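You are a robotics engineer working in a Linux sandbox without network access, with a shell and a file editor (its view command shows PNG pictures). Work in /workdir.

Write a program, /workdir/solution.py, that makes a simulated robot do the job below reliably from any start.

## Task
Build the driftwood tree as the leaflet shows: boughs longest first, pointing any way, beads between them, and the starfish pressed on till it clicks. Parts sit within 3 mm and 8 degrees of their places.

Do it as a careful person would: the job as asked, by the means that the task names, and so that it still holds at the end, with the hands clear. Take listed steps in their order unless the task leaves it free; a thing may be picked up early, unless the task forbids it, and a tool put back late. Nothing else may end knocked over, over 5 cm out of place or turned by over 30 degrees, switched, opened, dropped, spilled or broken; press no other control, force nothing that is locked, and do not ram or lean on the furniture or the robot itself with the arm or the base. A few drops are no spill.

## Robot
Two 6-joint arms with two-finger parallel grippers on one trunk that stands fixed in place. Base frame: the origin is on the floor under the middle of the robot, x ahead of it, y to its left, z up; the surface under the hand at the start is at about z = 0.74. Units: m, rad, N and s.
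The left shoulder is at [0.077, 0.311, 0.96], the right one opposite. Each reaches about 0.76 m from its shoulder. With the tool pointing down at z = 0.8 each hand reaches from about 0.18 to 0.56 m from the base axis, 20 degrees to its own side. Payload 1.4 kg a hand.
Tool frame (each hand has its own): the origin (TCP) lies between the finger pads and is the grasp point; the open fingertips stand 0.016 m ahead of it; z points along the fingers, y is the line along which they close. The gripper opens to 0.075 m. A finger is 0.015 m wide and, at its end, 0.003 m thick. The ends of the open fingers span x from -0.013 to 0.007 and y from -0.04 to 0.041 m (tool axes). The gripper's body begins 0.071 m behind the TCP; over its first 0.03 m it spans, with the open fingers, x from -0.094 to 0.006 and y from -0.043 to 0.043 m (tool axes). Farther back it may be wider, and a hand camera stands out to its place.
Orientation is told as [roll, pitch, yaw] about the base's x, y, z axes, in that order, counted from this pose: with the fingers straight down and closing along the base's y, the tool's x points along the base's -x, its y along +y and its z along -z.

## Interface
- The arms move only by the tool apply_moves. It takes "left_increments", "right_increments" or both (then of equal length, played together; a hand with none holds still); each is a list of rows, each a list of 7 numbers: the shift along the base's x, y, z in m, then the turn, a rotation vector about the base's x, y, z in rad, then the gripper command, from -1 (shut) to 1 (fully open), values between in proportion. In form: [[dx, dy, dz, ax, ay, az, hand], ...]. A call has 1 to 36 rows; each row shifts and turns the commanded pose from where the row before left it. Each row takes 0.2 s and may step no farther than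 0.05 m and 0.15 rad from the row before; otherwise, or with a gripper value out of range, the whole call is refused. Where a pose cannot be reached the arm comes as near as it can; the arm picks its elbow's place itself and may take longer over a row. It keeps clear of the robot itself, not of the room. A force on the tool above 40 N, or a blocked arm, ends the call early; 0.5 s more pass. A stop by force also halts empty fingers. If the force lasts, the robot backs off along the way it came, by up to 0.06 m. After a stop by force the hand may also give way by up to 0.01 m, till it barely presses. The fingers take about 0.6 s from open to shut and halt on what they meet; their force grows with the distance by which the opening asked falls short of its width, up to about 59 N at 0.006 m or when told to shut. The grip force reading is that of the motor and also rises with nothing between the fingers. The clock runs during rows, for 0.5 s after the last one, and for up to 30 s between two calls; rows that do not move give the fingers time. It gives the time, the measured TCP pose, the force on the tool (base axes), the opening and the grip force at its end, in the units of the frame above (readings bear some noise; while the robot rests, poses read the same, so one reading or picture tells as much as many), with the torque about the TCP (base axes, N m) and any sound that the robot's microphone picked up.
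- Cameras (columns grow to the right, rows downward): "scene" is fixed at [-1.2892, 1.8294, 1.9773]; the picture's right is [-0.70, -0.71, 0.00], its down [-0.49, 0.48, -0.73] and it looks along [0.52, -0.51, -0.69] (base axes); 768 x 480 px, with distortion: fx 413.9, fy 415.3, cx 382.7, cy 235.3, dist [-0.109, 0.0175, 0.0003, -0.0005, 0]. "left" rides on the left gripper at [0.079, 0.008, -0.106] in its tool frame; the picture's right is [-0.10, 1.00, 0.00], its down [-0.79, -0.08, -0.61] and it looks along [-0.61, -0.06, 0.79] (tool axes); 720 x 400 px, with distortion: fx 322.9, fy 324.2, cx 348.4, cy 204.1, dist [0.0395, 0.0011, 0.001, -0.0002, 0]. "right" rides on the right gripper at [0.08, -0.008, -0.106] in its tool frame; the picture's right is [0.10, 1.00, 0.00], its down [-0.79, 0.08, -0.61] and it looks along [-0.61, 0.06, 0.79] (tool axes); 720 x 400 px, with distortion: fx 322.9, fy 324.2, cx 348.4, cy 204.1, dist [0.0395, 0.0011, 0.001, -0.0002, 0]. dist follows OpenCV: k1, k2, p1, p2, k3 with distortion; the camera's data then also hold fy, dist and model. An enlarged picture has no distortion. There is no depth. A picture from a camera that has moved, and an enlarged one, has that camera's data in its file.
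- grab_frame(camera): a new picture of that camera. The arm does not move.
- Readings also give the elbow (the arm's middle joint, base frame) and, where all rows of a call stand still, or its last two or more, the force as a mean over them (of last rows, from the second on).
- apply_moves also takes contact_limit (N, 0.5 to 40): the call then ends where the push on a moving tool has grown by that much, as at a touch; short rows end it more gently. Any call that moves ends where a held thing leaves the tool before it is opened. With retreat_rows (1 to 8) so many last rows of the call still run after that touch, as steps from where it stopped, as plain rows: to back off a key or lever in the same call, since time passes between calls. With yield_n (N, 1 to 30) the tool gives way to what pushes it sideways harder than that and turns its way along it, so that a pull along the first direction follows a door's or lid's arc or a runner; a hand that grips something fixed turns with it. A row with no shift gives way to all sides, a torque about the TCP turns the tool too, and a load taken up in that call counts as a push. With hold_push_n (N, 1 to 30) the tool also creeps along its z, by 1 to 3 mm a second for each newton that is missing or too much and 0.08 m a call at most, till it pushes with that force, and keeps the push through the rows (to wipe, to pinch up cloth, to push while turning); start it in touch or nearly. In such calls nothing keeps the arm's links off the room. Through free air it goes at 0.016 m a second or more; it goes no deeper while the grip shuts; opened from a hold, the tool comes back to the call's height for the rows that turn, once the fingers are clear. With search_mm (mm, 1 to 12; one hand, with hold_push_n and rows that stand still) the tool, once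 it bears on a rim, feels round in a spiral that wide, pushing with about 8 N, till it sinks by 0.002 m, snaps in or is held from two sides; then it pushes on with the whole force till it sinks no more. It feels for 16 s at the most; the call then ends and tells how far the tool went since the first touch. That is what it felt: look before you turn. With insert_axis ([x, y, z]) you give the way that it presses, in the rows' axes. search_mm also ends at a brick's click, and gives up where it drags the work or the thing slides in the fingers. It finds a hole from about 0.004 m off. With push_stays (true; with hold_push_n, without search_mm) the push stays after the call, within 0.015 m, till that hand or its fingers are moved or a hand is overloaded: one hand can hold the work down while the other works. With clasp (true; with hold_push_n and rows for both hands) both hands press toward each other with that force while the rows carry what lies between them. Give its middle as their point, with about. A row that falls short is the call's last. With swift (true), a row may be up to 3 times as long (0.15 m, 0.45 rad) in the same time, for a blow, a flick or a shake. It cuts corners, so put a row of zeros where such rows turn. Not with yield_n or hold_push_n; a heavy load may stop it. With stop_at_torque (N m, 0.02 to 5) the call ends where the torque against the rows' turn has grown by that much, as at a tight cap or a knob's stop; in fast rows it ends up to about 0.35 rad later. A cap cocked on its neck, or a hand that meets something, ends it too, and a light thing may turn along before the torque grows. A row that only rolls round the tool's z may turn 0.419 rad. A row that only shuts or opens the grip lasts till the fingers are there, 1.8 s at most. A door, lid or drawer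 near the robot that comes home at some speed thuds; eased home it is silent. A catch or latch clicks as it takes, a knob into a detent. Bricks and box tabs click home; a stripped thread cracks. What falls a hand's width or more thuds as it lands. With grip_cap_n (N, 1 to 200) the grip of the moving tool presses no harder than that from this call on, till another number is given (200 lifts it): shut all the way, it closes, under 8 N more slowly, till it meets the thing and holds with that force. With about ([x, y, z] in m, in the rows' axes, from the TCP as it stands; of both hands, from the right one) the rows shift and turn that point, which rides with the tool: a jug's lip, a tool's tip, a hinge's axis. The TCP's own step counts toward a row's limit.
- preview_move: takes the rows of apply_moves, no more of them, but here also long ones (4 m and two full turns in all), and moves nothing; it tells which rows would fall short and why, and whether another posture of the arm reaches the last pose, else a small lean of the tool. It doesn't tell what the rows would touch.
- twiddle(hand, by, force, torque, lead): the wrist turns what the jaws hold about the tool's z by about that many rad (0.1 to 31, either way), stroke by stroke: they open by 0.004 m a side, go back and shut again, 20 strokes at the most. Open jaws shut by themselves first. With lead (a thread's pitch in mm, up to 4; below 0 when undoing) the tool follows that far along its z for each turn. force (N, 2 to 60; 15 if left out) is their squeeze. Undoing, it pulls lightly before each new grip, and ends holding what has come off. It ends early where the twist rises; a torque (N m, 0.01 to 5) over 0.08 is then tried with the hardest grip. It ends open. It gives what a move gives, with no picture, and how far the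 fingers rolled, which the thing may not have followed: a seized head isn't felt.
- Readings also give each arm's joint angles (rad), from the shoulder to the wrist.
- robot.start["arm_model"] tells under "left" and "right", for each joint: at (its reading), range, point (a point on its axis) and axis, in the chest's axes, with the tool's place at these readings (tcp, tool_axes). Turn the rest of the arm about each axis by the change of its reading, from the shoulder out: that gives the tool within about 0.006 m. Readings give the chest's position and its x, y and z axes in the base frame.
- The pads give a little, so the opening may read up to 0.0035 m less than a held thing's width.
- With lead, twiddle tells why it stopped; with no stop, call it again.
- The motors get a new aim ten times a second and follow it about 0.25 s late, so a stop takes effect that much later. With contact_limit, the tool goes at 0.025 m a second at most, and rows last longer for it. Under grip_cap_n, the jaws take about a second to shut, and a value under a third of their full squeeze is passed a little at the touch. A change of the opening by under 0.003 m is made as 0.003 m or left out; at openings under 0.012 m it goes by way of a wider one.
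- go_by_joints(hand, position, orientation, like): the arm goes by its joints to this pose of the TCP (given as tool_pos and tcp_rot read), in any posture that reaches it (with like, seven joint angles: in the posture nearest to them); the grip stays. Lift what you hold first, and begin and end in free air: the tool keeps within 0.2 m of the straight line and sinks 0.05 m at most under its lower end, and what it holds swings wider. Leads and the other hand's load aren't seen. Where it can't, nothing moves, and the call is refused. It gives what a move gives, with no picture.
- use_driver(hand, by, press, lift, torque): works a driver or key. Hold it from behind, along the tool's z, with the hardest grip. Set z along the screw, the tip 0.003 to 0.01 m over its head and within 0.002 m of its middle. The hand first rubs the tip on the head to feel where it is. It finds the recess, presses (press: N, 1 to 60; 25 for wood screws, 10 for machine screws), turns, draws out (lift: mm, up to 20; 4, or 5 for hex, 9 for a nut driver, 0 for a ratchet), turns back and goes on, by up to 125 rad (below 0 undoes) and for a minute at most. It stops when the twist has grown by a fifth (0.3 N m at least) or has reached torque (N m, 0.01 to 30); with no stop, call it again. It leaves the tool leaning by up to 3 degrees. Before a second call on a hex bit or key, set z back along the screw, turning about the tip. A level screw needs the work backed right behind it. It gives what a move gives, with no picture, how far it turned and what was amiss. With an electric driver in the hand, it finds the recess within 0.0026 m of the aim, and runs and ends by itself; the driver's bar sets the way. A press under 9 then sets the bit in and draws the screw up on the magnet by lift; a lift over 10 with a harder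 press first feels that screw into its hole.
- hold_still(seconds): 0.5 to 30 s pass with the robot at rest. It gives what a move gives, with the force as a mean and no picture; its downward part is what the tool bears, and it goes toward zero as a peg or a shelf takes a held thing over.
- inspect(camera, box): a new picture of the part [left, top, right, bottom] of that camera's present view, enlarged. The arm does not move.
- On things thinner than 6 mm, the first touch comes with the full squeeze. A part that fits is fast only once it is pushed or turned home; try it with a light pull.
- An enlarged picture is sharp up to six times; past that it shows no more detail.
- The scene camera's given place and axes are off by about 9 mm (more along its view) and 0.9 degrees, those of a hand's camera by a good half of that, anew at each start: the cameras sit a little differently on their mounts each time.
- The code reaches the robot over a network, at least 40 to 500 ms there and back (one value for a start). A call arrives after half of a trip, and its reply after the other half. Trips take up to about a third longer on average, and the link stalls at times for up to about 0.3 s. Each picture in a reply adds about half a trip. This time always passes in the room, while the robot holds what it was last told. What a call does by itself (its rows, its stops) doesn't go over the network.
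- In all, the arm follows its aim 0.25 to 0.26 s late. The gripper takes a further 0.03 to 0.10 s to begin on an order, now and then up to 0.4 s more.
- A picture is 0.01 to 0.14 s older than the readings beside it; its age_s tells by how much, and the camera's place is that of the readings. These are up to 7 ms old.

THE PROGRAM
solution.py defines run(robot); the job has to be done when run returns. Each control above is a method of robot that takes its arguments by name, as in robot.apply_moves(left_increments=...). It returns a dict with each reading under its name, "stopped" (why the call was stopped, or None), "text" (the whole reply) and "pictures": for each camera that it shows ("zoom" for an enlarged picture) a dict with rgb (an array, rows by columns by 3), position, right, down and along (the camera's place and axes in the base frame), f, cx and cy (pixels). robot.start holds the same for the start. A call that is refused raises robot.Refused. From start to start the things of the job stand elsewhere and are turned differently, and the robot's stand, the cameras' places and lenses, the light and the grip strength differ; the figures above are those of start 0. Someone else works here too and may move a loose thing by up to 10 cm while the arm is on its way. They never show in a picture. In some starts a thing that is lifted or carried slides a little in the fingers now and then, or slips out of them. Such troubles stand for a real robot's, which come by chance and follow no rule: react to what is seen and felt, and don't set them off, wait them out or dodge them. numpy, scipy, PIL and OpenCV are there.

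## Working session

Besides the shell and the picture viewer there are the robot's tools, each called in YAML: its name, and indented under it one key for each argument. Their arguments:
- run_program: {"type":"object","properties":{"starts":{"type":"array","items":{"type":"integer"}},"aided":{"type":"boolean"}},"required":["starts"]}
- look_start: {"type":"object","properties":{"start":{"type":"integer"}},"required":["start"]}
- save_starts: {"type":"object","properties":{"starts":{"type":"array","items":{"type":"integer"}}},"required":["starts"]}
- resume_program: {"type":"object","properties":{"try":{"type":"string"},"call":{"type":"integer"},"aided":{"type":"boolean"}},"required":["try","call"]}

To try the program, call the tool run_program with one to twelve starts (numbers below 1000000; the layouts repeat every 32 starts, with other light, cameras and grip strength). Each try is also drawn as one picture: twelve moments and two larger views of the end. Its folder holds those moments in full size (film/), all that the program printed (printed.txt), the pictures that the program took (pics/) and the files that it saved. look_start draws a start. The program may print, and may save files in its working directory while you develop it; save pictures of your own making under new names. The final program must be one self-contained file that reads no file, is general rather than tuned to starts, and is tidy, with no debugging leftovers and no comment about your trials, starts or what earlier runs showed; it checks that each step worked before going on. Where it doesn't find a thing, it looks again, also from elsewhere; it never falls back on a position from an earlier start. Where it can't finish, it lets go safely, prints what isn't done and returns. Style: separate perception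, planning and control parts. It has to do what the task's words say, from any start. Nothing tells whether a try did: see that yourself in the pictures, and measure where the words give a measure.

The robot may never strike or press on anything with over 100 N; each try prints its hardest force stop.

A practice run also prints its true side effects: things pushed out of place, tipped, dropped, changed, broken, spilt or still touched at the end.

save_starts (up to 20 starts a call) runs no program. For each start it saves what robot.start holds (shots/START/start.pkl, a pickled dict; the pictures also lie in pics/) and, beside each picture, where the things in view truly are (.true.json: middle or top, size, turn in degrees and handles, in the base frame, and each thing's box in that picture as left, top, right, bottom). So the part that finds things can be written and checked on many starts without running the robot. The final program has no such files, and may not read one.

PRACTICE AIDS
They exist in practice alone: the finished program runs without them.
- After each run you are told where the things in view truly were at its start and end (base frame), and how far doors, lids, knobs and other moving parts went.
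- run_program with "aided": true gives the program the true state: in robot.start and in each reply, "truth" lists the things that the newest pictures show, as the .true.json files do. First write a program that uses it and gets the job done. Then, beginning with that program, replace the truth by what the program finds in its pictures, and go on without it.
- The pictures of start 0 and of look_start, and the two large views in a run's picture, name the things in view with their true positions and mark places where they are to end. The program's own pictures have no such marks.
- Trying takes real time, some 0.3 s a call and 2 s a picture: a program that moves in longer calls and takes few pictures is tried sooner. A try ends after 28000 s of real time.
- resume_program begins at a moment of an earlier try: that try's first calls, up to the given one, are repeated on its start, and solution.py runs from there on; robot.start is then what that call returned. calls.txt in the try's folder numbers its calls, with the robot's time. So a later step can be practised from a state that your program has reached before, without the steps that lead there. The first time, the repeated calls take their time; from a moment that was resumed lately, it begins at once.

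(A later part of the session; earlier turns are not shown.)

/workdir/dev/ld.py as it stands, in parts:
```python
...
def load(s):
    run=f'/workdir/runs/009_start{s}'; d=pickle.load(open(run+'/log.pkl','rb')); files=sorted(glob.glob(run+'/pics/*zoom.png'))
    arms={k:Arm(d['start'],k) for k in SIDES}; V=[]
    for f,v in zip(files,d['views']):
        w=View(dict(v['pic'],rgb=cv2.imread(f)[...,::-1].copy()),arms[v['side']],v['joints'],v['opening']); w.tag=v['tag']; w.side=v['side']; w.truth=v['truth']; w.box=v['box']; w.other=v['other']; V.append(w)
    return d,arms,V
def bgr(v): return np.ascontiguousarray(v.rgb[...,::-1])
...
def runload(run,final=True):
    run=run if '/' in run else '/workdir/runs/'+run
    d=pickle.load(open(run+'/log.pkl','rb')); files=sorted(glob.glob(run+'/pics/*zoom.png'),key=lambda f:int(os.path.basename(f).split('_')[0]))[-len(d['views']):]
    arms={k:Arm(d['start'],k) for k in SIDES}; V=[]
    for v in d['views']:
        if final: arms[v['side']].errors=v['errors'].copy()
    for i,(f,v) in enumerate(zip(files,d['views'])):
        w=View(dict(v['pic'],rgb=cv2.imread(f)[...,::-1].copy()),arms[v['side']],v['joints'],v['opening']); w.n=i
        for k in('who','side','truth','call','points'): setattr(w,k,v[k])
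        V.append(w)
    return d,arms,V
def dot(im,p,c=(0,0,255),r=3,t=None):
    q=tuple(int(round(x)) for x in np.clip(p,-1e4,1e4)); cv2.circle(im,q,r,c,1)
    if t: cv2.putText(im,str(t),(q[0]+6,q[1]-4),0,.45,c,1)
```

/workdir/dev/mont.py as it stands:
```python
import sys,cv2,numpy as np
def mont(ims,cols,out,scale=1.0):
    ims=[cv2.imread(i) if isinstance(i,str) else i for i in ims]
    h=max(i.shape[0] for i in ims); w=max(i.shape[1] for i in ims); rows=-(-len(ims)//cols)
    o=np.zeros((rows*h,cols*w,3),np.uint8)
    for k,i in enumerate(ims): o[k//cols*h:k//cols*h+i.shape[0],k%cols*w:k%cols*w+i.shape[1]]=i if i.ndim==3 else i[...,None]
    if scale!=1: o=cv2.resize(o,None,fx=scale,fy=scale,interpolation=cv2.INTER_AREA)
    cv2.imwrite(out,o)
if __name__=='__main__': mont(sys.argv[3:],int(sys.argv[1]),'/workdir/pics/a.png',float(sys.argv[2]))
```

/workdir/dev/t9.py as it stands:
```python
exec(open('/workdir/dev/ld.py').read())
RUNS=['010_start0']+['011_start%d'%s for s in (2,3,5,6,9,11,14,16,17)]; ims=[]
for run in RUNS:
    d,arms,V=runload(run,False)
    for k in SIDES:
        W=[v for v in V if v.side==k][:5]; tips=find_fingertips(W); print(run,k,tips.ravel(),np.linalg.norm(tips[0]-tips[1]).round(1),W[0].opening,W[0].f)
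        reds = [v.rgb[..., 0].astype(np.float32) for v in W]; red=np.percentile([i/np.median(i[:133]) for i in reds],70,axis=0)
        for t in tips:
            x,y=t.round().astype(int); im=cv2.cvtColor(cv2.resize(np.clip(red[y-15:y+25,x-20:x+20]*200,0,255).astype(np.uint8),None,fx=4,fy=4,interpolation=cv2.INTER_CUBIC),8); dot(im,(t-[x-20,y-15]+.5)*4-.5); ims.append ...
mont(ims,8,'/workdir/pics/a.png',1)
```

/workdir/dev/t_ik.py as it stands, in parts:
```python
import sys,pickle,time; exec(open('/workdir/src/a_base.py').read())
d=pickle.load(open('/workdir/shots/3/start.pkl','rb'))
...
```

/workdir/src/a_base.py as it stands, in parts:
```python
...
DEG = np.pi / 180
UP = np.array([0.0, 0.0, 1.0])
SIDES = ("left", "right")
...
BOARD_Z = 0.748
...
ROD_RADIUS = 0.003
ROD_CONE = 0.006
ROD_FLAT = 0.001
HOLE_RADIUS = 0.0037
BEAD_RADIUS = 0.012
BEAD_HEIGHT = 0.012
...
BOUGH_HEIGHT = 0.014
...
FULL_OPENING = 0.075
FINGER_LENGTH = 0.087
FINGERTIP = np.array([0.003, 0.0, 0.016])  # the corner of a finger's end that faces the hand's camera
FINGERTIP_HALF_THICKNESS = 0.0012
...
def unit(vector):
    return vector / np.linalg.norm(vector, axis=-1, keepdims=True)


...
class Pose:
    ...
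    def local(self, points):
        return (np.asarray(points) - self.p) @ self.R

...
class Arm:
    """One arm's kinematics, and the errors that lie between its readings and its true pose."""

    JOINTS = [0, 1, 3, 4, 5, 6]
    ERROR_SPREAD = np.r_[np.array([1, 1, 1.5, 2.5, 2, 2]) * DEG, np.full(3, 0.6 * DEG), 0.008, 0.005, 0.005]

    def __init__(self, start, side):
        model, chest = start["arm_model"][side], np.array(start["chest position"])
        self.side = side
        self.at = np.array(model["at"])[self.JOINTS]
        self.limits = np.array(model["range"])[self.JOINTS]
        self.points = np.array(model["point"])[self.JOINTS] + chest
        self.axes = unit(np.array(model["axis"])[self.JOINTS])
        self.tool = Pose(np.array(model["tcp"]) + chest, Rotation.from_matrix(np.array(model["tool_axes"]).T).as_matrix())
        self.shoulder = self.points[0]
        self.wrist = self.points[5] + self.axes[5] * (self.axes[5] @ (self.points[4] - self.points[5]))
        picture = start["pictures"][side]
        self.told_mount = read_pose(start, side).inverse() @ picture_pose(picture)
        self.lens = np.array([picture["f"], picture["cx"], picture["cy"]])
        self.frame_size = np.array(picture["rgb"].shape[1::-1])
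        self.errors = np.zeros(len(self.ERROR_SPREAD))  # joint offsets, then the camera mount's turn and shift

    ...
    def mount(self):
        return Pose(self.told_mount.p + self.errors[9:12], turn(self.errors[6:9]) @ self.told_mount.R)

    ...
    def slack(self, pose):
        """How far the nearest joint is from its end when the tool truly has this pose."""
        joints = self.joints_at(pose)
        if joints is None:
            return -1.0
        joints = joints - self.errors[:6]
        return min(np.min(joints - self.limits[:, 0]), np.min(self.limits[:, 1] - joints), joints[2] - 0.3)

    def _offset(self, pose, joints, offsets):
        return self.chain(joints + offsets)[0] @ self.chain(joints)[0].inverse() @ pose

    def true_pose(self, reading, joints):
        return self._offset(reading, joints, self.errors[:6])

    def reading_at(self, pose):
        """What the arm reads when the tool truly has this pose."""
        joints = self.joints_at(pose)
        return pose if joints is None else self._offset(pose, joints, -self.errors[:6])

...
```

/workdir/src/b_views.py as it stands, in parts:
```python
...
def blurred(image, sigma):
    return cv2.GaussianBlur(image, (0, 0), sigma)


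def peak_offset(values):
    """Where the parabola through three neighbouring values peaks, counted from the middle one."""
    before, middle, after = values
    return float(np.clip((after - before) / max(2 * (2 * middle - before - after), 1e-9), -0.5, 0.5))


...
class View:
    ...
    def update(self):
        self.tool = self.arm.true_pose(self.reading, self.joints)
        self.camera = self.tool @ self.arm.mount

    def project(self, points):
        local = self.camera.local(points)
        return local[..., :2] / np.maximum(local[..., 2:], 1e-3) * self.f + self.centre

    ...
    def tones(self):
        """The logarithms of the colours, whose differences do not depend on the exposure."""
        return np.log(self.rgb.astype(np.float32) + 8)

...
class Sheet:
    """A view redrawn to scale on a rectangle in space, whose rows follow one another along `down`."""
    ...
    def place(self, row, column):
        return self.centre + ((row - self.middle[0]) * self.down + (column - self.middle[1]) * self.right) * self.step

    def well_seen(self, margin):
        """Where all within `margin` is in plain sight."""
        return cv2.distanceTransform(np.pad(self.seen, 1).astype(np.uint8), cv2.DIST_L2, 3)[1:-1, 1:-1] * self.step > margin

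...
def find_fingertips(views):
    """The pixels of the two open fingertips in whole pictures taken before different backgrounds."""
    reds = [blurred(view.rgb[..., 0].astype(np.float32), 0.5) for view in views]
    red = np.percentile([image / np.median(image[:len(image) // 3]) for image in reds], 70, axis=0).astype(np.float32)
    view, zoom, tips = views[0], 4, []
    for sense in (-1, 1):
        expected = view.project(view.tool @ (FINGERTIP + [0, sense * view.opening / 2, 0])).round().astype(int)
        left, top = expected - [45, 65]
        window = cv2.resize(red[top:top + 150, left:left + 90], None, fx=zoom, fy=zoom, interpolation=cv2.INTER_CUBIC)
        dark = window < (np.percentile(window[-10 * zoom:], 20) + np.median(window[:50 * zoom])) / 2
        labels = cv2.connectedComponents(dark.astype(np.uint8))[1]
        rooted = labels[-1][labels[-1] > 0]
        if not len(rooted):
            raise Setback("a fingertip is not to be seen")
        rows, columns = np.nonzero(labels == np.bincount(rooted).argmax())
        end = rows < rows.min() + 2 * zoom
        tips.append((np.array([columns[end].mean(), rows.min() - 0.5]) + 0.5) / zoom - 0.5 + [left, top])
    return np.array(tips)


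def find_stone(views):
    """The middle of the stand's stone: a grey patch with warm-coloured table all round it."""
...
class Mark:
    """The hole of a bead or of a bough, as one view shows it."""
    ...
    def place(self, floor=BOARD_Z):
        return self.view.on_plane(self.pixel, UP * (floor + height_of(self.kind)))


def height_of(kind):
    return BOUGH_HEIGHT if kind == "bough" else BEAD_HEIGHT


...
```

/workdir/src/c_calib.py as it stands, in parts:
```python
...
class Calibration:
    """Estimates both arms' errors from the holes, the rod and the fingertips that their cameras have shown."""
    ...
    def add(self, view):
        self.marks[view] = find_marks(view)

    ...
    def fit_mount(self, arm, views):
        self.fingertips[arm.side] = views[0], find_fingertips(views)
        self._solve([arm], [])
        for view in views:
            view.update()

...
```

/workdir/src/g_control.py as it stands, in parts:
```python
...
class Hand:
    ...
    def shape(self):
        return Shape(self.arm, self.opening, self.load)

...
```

View /workdir/pics/a.png

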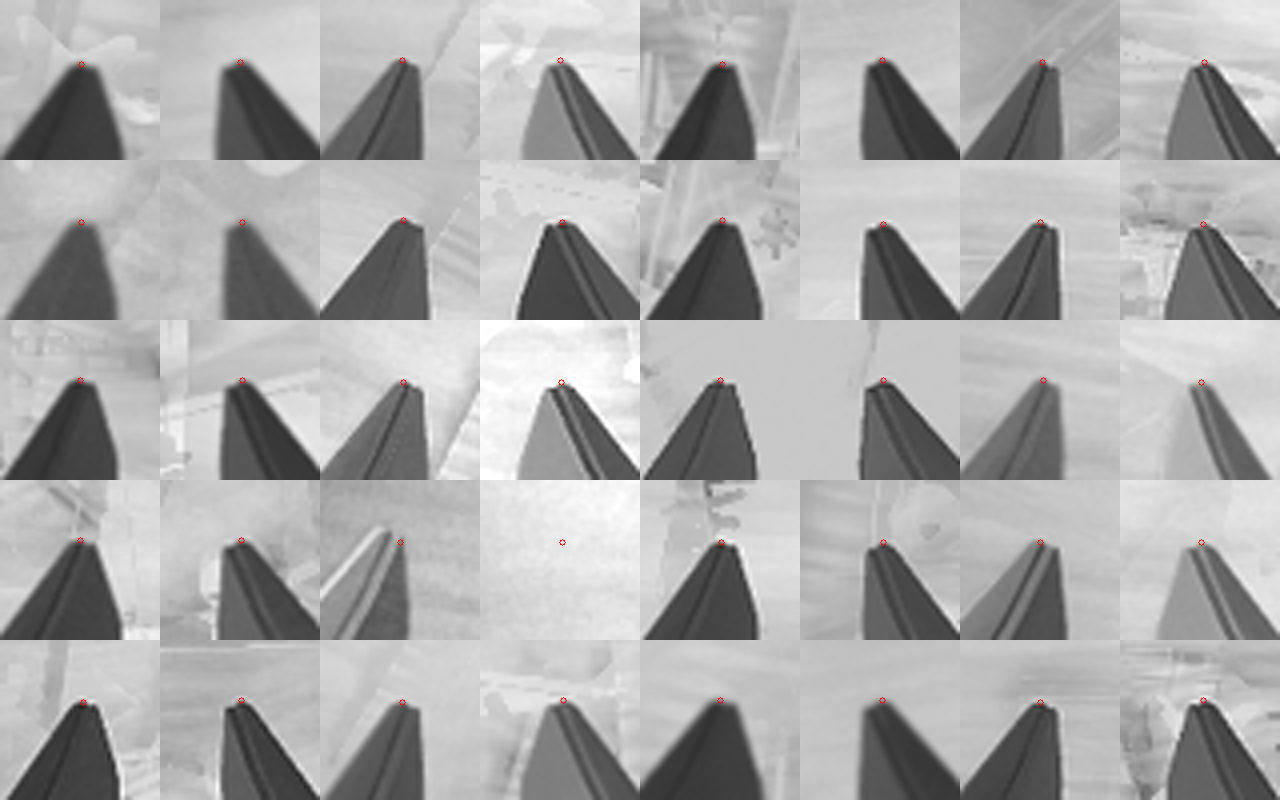

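```bash
cd /workdir && python3 - <<'E'
s=open('src/b_views.py').read()
a=s.index('    reds = [blurred'); b=s.index('    view, zoom, tips')
s=s[:a]+'''    tones = [blurred(view.tones(), 0.5) for view in views]
    warmth = [1.4 * image[..., 0] - image[..., 2] - 0.4 * np.median(image[:len(image) // 3, :, 0]) for image in tones]
    backdrop = np.percentile(warmth, 70, axis=0).astype(np.float32)
'''+s[b:]
s=s.replace('window = cv2.resize(red[top','window = cv2.resize(backdrop[top')
s=s.replace('(np.percentile(window[-10 * zoom:], 20) + np.median(window[:50 * zoom])) / 2','0.42 * np.percentile(window[-10 * zoom:], 20) + 0.58 * np.median(window[:50 * zoom])')
open('src/b_views.py','w').write(s)
s=open('src/a_base.py').read()
s=s.replace('FINGERTIP = np.array([0.003, 0.0, 0.016])','FINGERTIP = np.array([0.006, 0.0, 0.016])')
open('src/a_base.py','w').write(s)
E
python3 dev/t9.py | awk '{print $1,$2,$(NF-2)}' | tr '\n' ';'; python3 dev/t7.py; cat > dev/t8.py <<'E'
exec(open('/workdir/dev/ld.py').read())
D=pickle.load(open('/workdir/dev/D.pkl','rb'))
TIPS=FINGERTIP+np.outer([-1,1],[0,FULL_OPENING/2+FINGERTIP_HALF_THICKNESS,0])
def fit(arm,tips,obs,feat,spread):
    sp=np.r_[Arm.ERROR_SPREAD[:9],.006,.006,.006,spread]; F=[]; prev=obs[0][0].joints
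    for v,m,tq in obs: F.append(feat(v.joints,v.joints-prev,tq)); prev=v.joints
    def f(x):
        o=[]; arm.errors=x[:12]
        for (v,m,tq),ft in zip(obs,F):
            cam=arm._offset(v.reading,v.joints,x[:6]+(x[12:].reshape(-1,6)*ft).sum(0))@arm.mount; l=cam.local(m[:,:3]); o.append(((l[:,:2]/l[:,2:]*v.f+v.centre-m[:,3:5])*300/v.f).ravel())
        v=obs[0][0]; l=arm.mount.local(TIPS); t=(l[:,:2]/l[:,2:]*v.f+v.centre-tips).ravel()
        o=np.concatenate(o); f.o=o
        return np.r_[np.sign(o)*np.sqrt(2*.49*(np.sqrt(1+o*o/.49)-1)),t*2,.7*x/sp]
    r=optimize.least_squares(f,np.zeros(len(sp)),x_scale=sp,ftol=1e-3); f(r.x); return r.x,np.median(abs(f.o)),r.cost
dead=lambda d:np.clip(d/0.01,-1,1)
M={'none':(lambda q,d,t:np.array([t*0]),np.full(6,1e-3)),
 'sag':(lambda q,d,t:np.array([t]),np.array([1e-6,.002,.004,.02,.02,.02])),
 'dir':(lambda q,d,t:np.array([dead(d)]),np.full(6,.005)),
 'tanh':(lambda q,d,t:np.array([np.tanh(t/.02)]),np.full(6,.005)),
 'scale':(lambda q,d,t:np.array([q-[0,.3,1.3,1,1.57,0]]),np.full(6,.015)),
 'sag+dir':(lambda q,d,t:np.array([t,dead(d)]),np.r_[1e-6,.002,.004,.02,.02,.02,np.full(6,.005)]),
 'sag+scale':(lambda q,d,t:np.array([t,q-[0,.3,1.3,1,1.57,0]]),np.r_[1e-6,.002,.004,.02,.02,.02,np.full(6,.015)]),}
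print()
for n,(ft,sp) in M.items():
    R=[fit(arm,tips,obs,ft,sp) for run,k,arm,tips,obs in D]; X=np.array([r[0] for r in R]); S=np.r_[np.full(9,1/DEG),np.full(X.shape[1]-9,1e3)]
    print(n,'med %.3f cost %.1f'%(np.mean([r[1] for r in R]),np.mean([r[2] for r in R]))); print('  ',(X.mean(0)*S).round(1)); print('  ',(X.std(0)*S).round(1))
E
time python3 dev/t8.py
```

```text
010_start0 left 193.3;010_start0 right 175.1;011_start2 left 193.3;011_start2 right 174.9;011_start3 left 172.1;011_start3 right 195.5;011_start5 left 181.0;011_start5 right 165.4;011_start6 left 181.4;011_start6 right 194.3;011_start9 left 181.3;011_start9 right 175.0;011_start11 left 186.2;011_start11 right 188.7;011_start14 left 171.1;011_start14 right 202.3;011_start16 left 168.2;011_start16 right 187.3;011_start17 left 190.2;011_start17 right 177.8;
none med 0.942 cost 83.9
   [-0.1 -0.2  0.1  0.3 -0.3 -0.  -0.1 -0.5 -0.2  0.1 -0.5  2.3  0.   0.   0.   0.   0.   0. ]
   [0.8 1.  1.1 1.8 1.2 1.4 0.6 0.5 0.7 5.5 3.  6.6 0.  0.  0.  0.  0.  0. ]
sag med 0.665 cost 56.9
   [-0.1 -0.7  0.2  0.4 -0.3 -0.1 -0.1 -0.1 -0.1 -1.  -0.5  2.3 -0.   1.  -0.7 11.8 25.1 -0.1]
   [ 0.8  2.6  1.9  2.4  1.2  1.3  0.6  0.6  0.6  5.2  2.6  6.3  0.   2.1  2.6  7.2 28.6  0.2]
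dir med 0.698 cost 64.7
   [-0.1  0.  -0.2  0.5 -0.3 -0.1 -0.1 -0.4 -0.1 -0.1 -0.5  2.4 -2.4 -1.4  0.6  0.3 -2.7 -1.9]
   [0.8 1.  1.  1.6 1.2 1.3 0.5 0.7 0.7 5.7 2.6 6.6 1.7 2.3 1.3 1.7 1.9 2.1]
tanh med 0.820 cost 75.0
   [-0.1 -0.2  0.2  0.2 -0.3 -0.  -0.1 -0.5 -0.1  0.  -0.5  2.4 -0.  -0.3  0.1  2.4  1.6 -0.1]
   [0.8 1.1 1.2 1.8 1.2 1.4 0.6 0.5 0.7 5.5 3.  6.5 0.  1.5 0.8 2.8 2.3 0.8]
scale med 0.486 cost 34.3
   [ -0.    0.1  -0.4   0.9  -0.2  -0.    0.   -0.1  -0.1  -1.   -0.1   2.3 -13.5  -4.7  -6.2 -14.8 -22.2  -3.5]
   [ 0.7  1.8  1.7  2.1  1.3  1.3  0.5  0.5  0.5  5.2  2.4  6.4 18.1 18.8  3.1  7.1 23.7  9.5]
sag+dir med 0.521 cost 43.7
   [-0.1 -0.7  0.1  0.3 -0.3 -0.1 -0.1  0.  -0.1 -1.2 -0.4  2.1  0.   1.1 -0.6 12.3 24.7 -0.  -2.4 -1.5 -0.4  1.3 -1.9 -1.4]
   [ 0.8  2.6  1.9  2.3  1.2  1.4  0.5  0.5  0.6  5.3  2.6  6.3  0.   1.9  2.4  6.3 30.9  0.2  1.7  1.3  0.9  1.4  1.2  1.8]
sag+scale med 0.447 cost 31.1
   [ -0.1  -0.3  -0.9   0.6  -0.3  -0.    0.   -0.   -0.1  -1.2  -0.1   2.3   0.    0.4   2.1   4.4  11.8  -0.1 -12.7   0.6  -0.5  -8.2 -17.3  -5.1]
   [ 0.7  1.7  1.7  2.   1.3  1.3  0.5  0.4  0.5  5.2  2.3  6.4  0.   0.7  2.4  5.9 14.2  0.2 17.6 22.1  4.7  5.8 23.8 10. ]
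real	0m45.490s
user	0m45.124s
sys	0m0.054s
```

```bash
cd /workdir && cat > dev/t9.py <<'E'
exec(open('/workdir/dev/ld.py').read())
ims=[]
for run,k in (('011_start2','left'),('011_start5','right'),('011_start11','right'),('011_start9','left')):
    d,arms,V=runload(run,False); W=[v for v in V if v.side==k][:5]; ims+=[bgr(v)[90:260,200:500] for v in W]
    tones = [blurred(view.tones(), 0.5) for view in W]
    warmth = [1.4 * image[..., 0] - image[..., 2] - 0.4 * np.median(image[:len(image) // 3, :, 0]) for image in tones]
    im=cv2.cvtColor(np.clip(np.percentile(warmth,70,axis=0)*130+128,0,255).astype(np.uint8),8)
    for t in find_fingertips(W): dot(im,t)
    ims.append(im[90:260,200:500])
mont(ims,6,'/workdir/pics/a.png',1)
E
python3 dev/t9.py
```

```text
(no output)
```

View /workdir/pics/a.png

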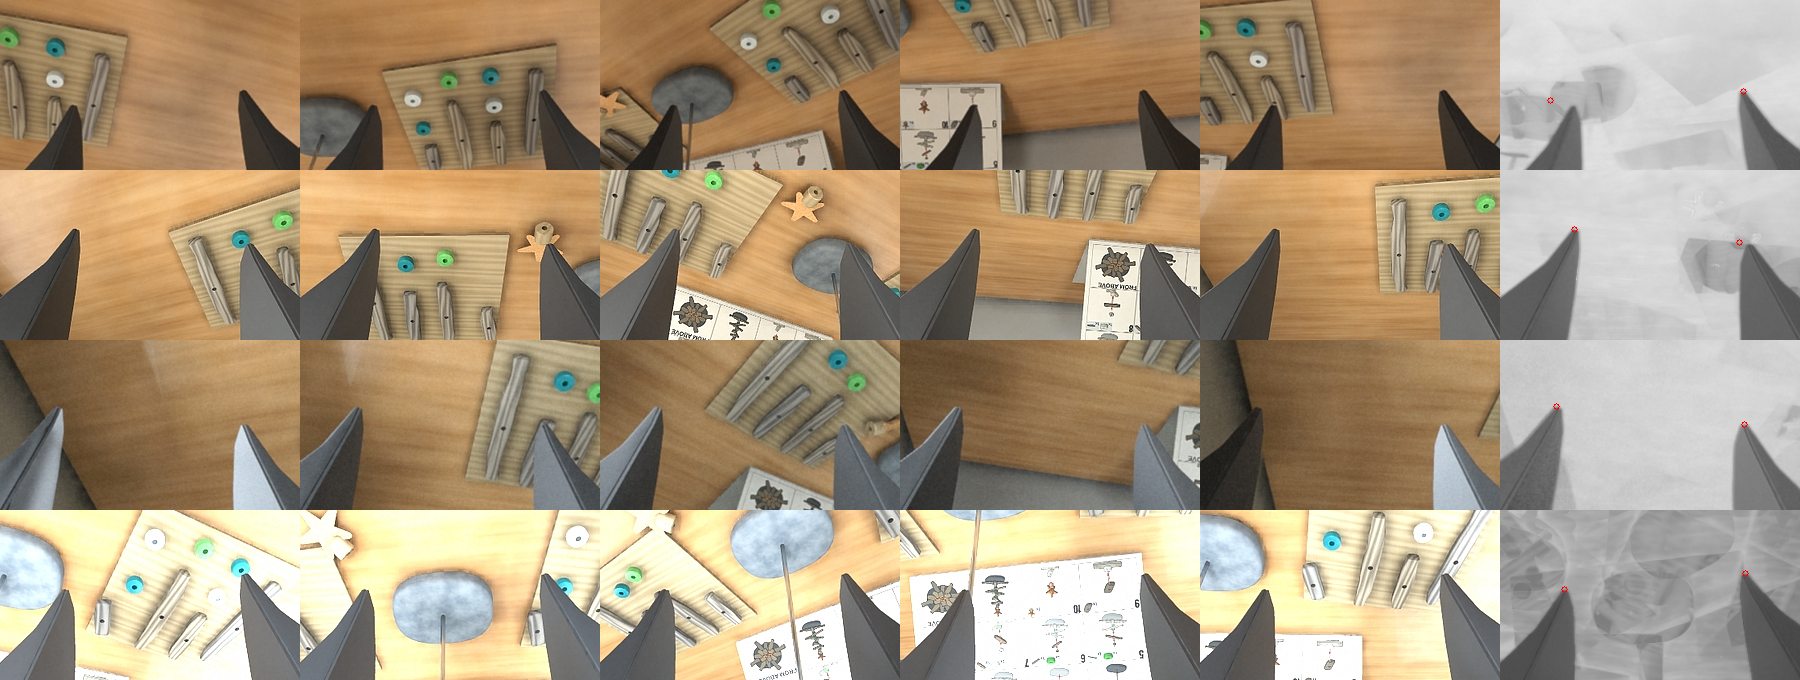

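```bash
cd /workdir && python3 - <<'E'
s=open('src/b_views.py').read()
s=s.replace('backdrop = np.percentile(warmth, 70, axis=0).astype(np.float32)','backdrop = np.max(warmth, 0).astype(np.float32)')
s=s.replace('0.42 * np.percentile(window[-10 * zoom:], 20) + 0.58 * np.median(window[:50 * zoom])','(np.percentile(window[-10 * zoom:], 30) + np.median(window[:50 * zoom])) / 2')
open('src/b_views.py','w').write(s)
s=open('dev/t8.py').read()
a=s.index("M={"); b=s.index("print()")
s=s[:a]+'''Q0=np.array([0,.3,1.3,1,1.57,0]); sg=np.array([1e-6,.002,.004,.02,.02,.02]); F=lambda v:np.full(6,v)
M={'scale':(lambda q,d,t:np.array([q-Q0]),F(.02)),
 'scale+dir':(lambda q,d,t:np.array([q-Q0,dead(d)]),np.r_[F(.02),F(.003)]),
 'scale+quad':(lambda q,d,t:np.array([q-Q0,(q-Q0)**2]),np.r_[F(.02),F(.015)]),
 'scale+tanh':(lambda q,d,t:np.array([q-Q0,np.tanh(t/.02)]),np.r_[F(.02),F(.003)]),
 'scale+dir+sag':(lambda q,d,t:np.array([q-Q0,dead(d),t]),np.r_[F(.02),F(.003),sg]),
 'scale+dir+quad':(lambda q,d,t:np.array([q-Q0,dead(d),(q-Q0)**2]),np.r_[F(.02),F(.003),F(.015)]),}
'''+s[b:]
open('dev/t8.py','w').write(s)
E
python3 dev/t7.py; python3 -c "
exec(open('/workdir/dev/ld.py').read())
print([np.linalg.norm(x[3][0]-x[3][1]).round(1) for x in pickle.load(open('dev/D.pkl','rb'))])"; python3 dev/t8.py
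```

```text
[np.float64(193.2), np.float64(175.1), np.float64(171.2), np.float64(175.6), np.float64(172.1), np.float64(195.3), np.float64(180.6), np.float64(175.9), np.float64(181.3), np.float64(194.4), np.float64(181.5), np.float64(175.0), np.float64(186.0), np.float64(188.6), np.float64(171.3), np.float64(202.2), np.float64(168.0), np.float64(186.9), np.float64(189.8), np.float64(178.0)]

scale med 0.455 cost 27.7
   [ -0.1   0.1  -0.4   0.8  -0.3   0.2  -0.1  -0.2   0.1  -0.3  -0.5   2.3 -13.6  -6.2  -6.9 -14.5 -21.6  -3.6]
   [ 0.6  1.6  1.7  2.1  1.3  1.5  0.4  0.3  0.2  6.   2.6  5.4 19.7 19.6  3.8  3.4 12.5 10.3]
scale+dir med 0.352 cost 20.3
   [ -0.1   0.1  -0.5   0.9  -0.2   0.2  -0.1  -0.1   0.1  -0.5  -0.5   2.2 -10.4  -2.   -4.3 -12.7 -19.6  -2.6  -1.6  -0.8  -0.2   0.2  -0.8  -0.5]
   [ 0.6  1.5  1.6  2.   1.2  1.4  0.3  0.3  0.2  6.1  2.5  5.3 19.8 18.   3.   3.4  9.8 11.1  0.8  0.9  1.2  0.7  0.6  1. ]
scale+quad med 0.377 cost 23.2
   [ -0.1   0.1  -0.8   1.1  -0.2   0.2  -0.   -0.2   0.1  -0.4  -0.3   2.4 -10.2  -0.    6.1 -14.3 -21.7  -0.3  -3.1   7.1  -9.4   3.7  -2.9   2.9]
   [ 0.6  1.6  1.7  2.   1.2  1.5  0.3  0.4  0.2  6.   2.6  5.3 18.4 16.3  8.5  3.9 13.2  9.  11.7  6.8  7.5  6.2 10.3  9.9]
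scale+tanh med 0.399 cost 23.9
   [ -0.1  -0.   -0.4   0.7  -0.3   0.2  -0.1   0.    0.1  -0.8  -0.5   2.1 -12.3  -0.9  -4.6 -12.8 -12.7  -5.2  -0.   -0.   -0.1   1.4   1.3  -0.1]
   [ 0.6  1.4  1.6  2.   1.3  1.5  0.4  0.3  0.2  6.   2.6  5.4 19.3 17.7  3.4  3.3 16.7 12.   0.   0.7  0.4  1.1  2.1  0.3]
scale+dir+sag med 0.319 cost 18.2
   [ -0.1  -0.3  -0.9   0.6  -0.3   0.2  -0.1  -0.    0.1  -0.7  -0.5   2.2  -9.3   1.6   0.6  -6.5 -16.7  -4.2  -1.7  -0.8  -0.4   0.3  -0.7  -0.3  -0.    0.5   1.7   4.8   4.2   0. ]
   [ 0.6  1.2  1.6  2.   1.2  1.4  0.4  0.3  0.2  6.   2.5  5.2 19.7 22.   3.9  5.1  8.6 11.3  0.7  1.2  1.2  0.5  0.6  0.9  0.   0.9  2.   4.4 12.5  0.1]
scale+dir+quad med 0.312 cost 17.4
   [ -0.1   0.1  -0.7   1.   -0.3   0.2   0.   -0.1   0.1  -0.6  -0.2   2.2  -9.2   4.3   7.7 -12.1 -17.9  -1.4  -1.5  -0.9  -0.3   0.   -0.8  -0.3  -0.6   8.1  -7.7   0.3  -1.1  -1.7]
   [ 0.6  1.5  1.7  2.   1.2  1.5  0.3  0.3  0.2  6.1  2.5  5.2 19.2 15.3  7.3  3.3 10.2 10.8  0.8  1.1  1.2  0.6  0.5  1.   6.1  6.6  7.1  6.   7.4  6.8]
```

```bash
cd /workdir && python3 - <<'E'
s=open('src/a_base.py').read()
s=s.replace('''    ERROR_SPREAD = np.r_[np.array([1, 1, 1.5, 2.5, 2, 2]) * DEG, np.full(3, 0.6 * DEG), 0.008, 0.005, 0.005]
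''','''    MIDDLE = np.array([0.0, 0.3, 1.3, 1.0, np.pi / 2, 0.0])
    SAG = np.array([0.0, 0.0, -0.007, -0.014, -0.021, 0.0])  # what the joints give way, per radian from the middle
    ERROR_SPREAD = np.r_[np.array([0.7, 1.6, 1.7, 2.2, 1.4, 1.5]) * DEG, np.full(3, 0.5 * DEG), 0.006, 0.004, 0.006,
                         0.02, 0.02, 0.006, 0.006, 0.013, 0.011]
''')
s=s.replace("# joint offsets, then the camera mount's turn and shift","# joint offsets, the camera mount's turn and shift, joint gains")
s=s.replace('''        joints = joints - self.errors[:6]
''','''        joints = joints - self.offsets(joints)
''')
s=s.replace('''    def _offset(self, pose''','''    def offsets(self, joints):
        return self.errors[:6] + (self.SAG + self.errors[12:]) * (joints - self.MIDDLE)

    def _offset(self, pose''')
s=s.replace('''self._offset(reading, joints, self.errors[:6])''','''self._offset(reading, joints, self.offsets(joints))''')
s=s.replace('''self._offset(pose, joints, -self.errors[:6])''','''self._offset(pose, joints, -self.offsets(joints - self.offsets(joints)))''')
open('src/a_base.py','w').write(s)
s=open('src/b_views.py').read()
s=s.replace('''def height_of(kind):
    return BOUGH_HEIGHT if kind == "bough" else BEAD_HEIGHT
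''','''def height_of(kind):
    return {"bough": BOUGH_HEIGHT, "rod": ROD_SHOULDER - BOARD_Z}.get(kind, BEAD_HEIGHT)
''')
s+='''

class RodSight:
    """The rod's two edges as one view shows them between two heights, sought within `reach` of `guess`."""

    STEP = 0.0002

    def __init__(self, view, guess, low, high, reach, hidden=None):
        self.view, self.high = view, high
        self.sight = unit((guess - view.camera.p) * [1, 1, 0])
        self.right = np.cross(self.sight, UP)
        self.top = np.array([guess[0], guess[1], high])
        sheet = Sheet(view, self.top - UP * (high - low) / 2, -UP, self.right, ((high - low) / 2, reach + 0.008), self.STEP, hidden)
        edges, seen = self._edges(sheet, 0.001)[::5], sheet.well_seen(0.0006)[::5]
        drops = (sheet.u[::5] - sheet.u[0]) / self.STEP
        leans = np.arange(-4, 5) * 0.3 * DEG
        scores = []
        for lean in leans:
            columns = np.clip(np.arange(len(sheet.v)) + np.round(lean * drops).astype(int)[:, None], 0, len(sheet.v) - 1)
            weights = np.take_along_axis(seen, columns, 1)
            profile = (np.take_along_axis(edges, columns, 1) * weights).sum(0) / (weights.sum(0) + 4)
            scores.append(self._paired(profile) * (1 - 0.1 * (lean / leans[-1]) ** 2))
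        scores = np.where(abs(sheet.v) <= reach, scores, 0)
        row, column = np.unravel_index(scores.argmax(), scores.shape)
        self.offsets, self.scores = sheet.v, scores.max(0)
        self.score, self.lean = scores[row, column], leans[row]
        self.offset = sheet.v[column] + self.STEP * (peak_offset(scores[row, column - 1:column + 2]) if self.score > 0 else 0)

    @staticmethod
    def _edges(sheet, smoothing):
        slope = np.gradient(cv2.GaussianBlur(sheet.tones, (0, 0), sigmaX=0.8, sigmaY=smoothing / sheet.step), axis=1)
        colour = slope[..., 0] - slope[..., 2]
        strength = np.hypot(slope.mean(2), 1.5 * colour)
        return strength / (strength + 0.04)

    def _paired(self, edges):
        """How strong the weaker of two edges a rod's width apart is, less what lies outside them."""
        inner, outer = round(ROD_RADIUS / self.STEP), round((ROD_RADIUS + 0.0014) / self.STEP)
        sides = [np.roll(edges, sense * inner, -1) - 0.6 * np.roll(edges, sense * outer, -1) for sense in (1, -1)]
        return 0.6 * np.minimum(*sides) + 0.2 * sum(sides)

    @property
    def found(self):
        return self.score > 0.2

    def point(self, height):
        """Where the rod's axis seems to be at this height."""
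        return self.top + self.right * (self.offset + self.lean * (self.high - height)) + UP * (height - self.high)

    def shoulder(self, reach):
        """The mark of the place where the rod begins to taper."""
        sheet = Sheet(self.view, self.point(ROD_SHOULDER), unit(UP - self.right * self.lean), self.right,
                      (reach + 0.008, 0.006), self.STEP)
        paired = self._paired(self._edges(sheet, 0.0003))[:, sheet.middle[1]]
        fall = ndimage.uniform_filter1d(paired, 40, origin=19) - ndimage.uniform_filter1d(paired, 40, origin=-20)
        row = np.where(abs(sheet.u) <= reach, fall, -1).argmax()
        return Mark(self.view, self.view.project(sheet.place(row, sheet.middle[1]) - UP * 0.0015), "rod")
'''
open('src/b_views.py','w').write(s)
s=open('src/a_base.py').read()
s=s.replace('''ROD_CONE = 0.006
ROD_FLAT = 0.001
''','''ROD_SHOULDER = 0.979
''')
open('src/a_base.py','w').write(s)
E
sed -i "s/if final: arms\[v\['side'\]\].errors=v\['errors'\].copy()/if final and len(v['errors'])==len(Arm.ERROR_SPREAD): arms[v['side']].errors=v['errors'].copy()/" dev/ld.py
cat > dev/t10.py <<'E'
exec(open('/workdir/dev/ld.py').read())
RUNS=['010_start0']+['011_start%d'%s for s in (2,3,5,6,9,11,14,16,17)]; ims=[]; out={}
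for run in RUNS:
    d,arms,V=runload(run,False); cal=Calibration(list(arms.values())); W={k:[v for v in V if v.side==k] for k in SIDES}
    for k in SIDES:
        cal.fit_mount(arms[k],W[k][:5])
        for v in W[k]: v.update()
        for v in W[k][:11]: cal.add(v)
        m=cal.fit([arms[k]],((0.014,0.06),(0.008,0.02)))
        for v in W[k]: v.update()
        stone=find_stone([v for v in W[k] if v.n<10 or 1][:11]); o=[]
        for v in W[k][11:]:
            r=RodSight(v,stone,0.93,0.97,0.025); sh=r.shoulder(0.012); o.append('%.2f %+.1f %+.1f'%(r.score,r.offset*1e3,r.lean/DEG))
            im=bgr(v).copy(); dot(im,sh.pixel,r=2)
            for z in(.93,.95,.97):
                for sg in(-1,1): dot(im,v.project(r.point(z)+r.right*sg*.003),(0,255,0),1)
            x,y=np.clip(sh.pixel.astype(int),[45,150],[675,359]); ims.append(im[y-150:y+40,x-45:x+45])
        print(run,k,'%.2f'%m,len(cal.groups),stone,o)
mont(ims,14,'/workdir/pics/a.png',1.4)
E
time python3 dev/t10.py
```

```text
010_start0 left 0.39 10 [0.49  0.148 0.76 ] ['0.66 -0.2 +0.3', '0.55 -2.1 +0.3']
010_start0 right 0.19 6 [0.518 0.132 0.76 ] ['0.59 -5.1 +0.0', '0.63 -2.3 +0.0']
011_start2 left 0.25 10 [0.514 0.004 0.76 ] ['0.69 +5.0 +0.0', '0.61 -1.8 +0.0']
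011_start2 right 0.22 7 [ 0.506 -0.008  0.76 ] ['0.57 -2.3 -0.3', '0.65 +2.8 +0.0']
011_start3 left 0.39 11 [0.434 0.148 0.76 ] ['0.50 +0.3 +0.0', '0.53 -3.7 +0.3']
011_start3 right 0.25 7 [0.462 0.132 0.76 ] ['0.64 +1.0 -0.3', '0.63 +1.8 -0.6']
011_start5 left 0.32 11 [0.51  0.044 0.76 ] ['0.58 -0.8 +0.6', '0.70 -1.6 +0.0']
011_start5 right 0.20 7 [0.51  0.036 0.76 ] ['0.61 -7.6 -0.3', '0.61 -1.7 +0.0']
011_start6 left 0.25 14 [0.534 0.144 0.76 ] ['0.57 +1.5 +0.0', '0.68 +3.7 -0.3']
011_start6 right 0.29 8 [0.482 0.136 0.76 ] ['0.66 -8.8 -0.6', '0.61 -0.8 -0.3']
011_start9 left 0.28 16 [0.45  0.196 0.76 ] ['0.65 +0.6 +0.0', '0.59 -0.6 +0.3']
011_start9 right 0.24 8 [0.466 0.188 0.76 ] ['0.65 -4.0 +0.0', '0.62 -3.0 +0.0']
011_start11 left 0.41 15 [0.394 0.184 0.76 ] ['0.60 -3.4 +0.0', '0.62 -3.7 +0.0']
011_start11 right 0.31 7 [0.402 0.188 0.76 ] ['0.59 -2.4 -0.3', '0.56 -0.2 -0.3']
011_start14 left 0.37 14 [0.394 0.192 0.76 ] ['0.56 -0.6 +0.0', '0.59 -3.6 +0.0']
011_start14 right 0.22 6 [0.414 0.184 0.76 ] ['0.61 -1.5 -0.3', '0.56 -0.4 -0.6']
011_start16 left 0.31 10 [0.482 0.152 0.76 ] ['0.52 -0.2 +0.0', '0.60 -7.0 +0.0']
011_start16 right 0.33 7 [0.494 0.132 0.76 ] ['0.56 -5.6 +0.0', '0.50 +1.0 -0.3']
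011_start17 left 0.28 10 [0.506 0.052 0.76 ] ['0.52 +2.8 +0.0', '0.53 -4.2 +0.0']
011_start17 right 0.29 8 [0.49  0.048 0.76 ] ['0.66 -0.2 -0.6', '0.64 +5.4 -0.3']
real	0m58.645s
user	0m54.704s
sys	0m5.118s
```

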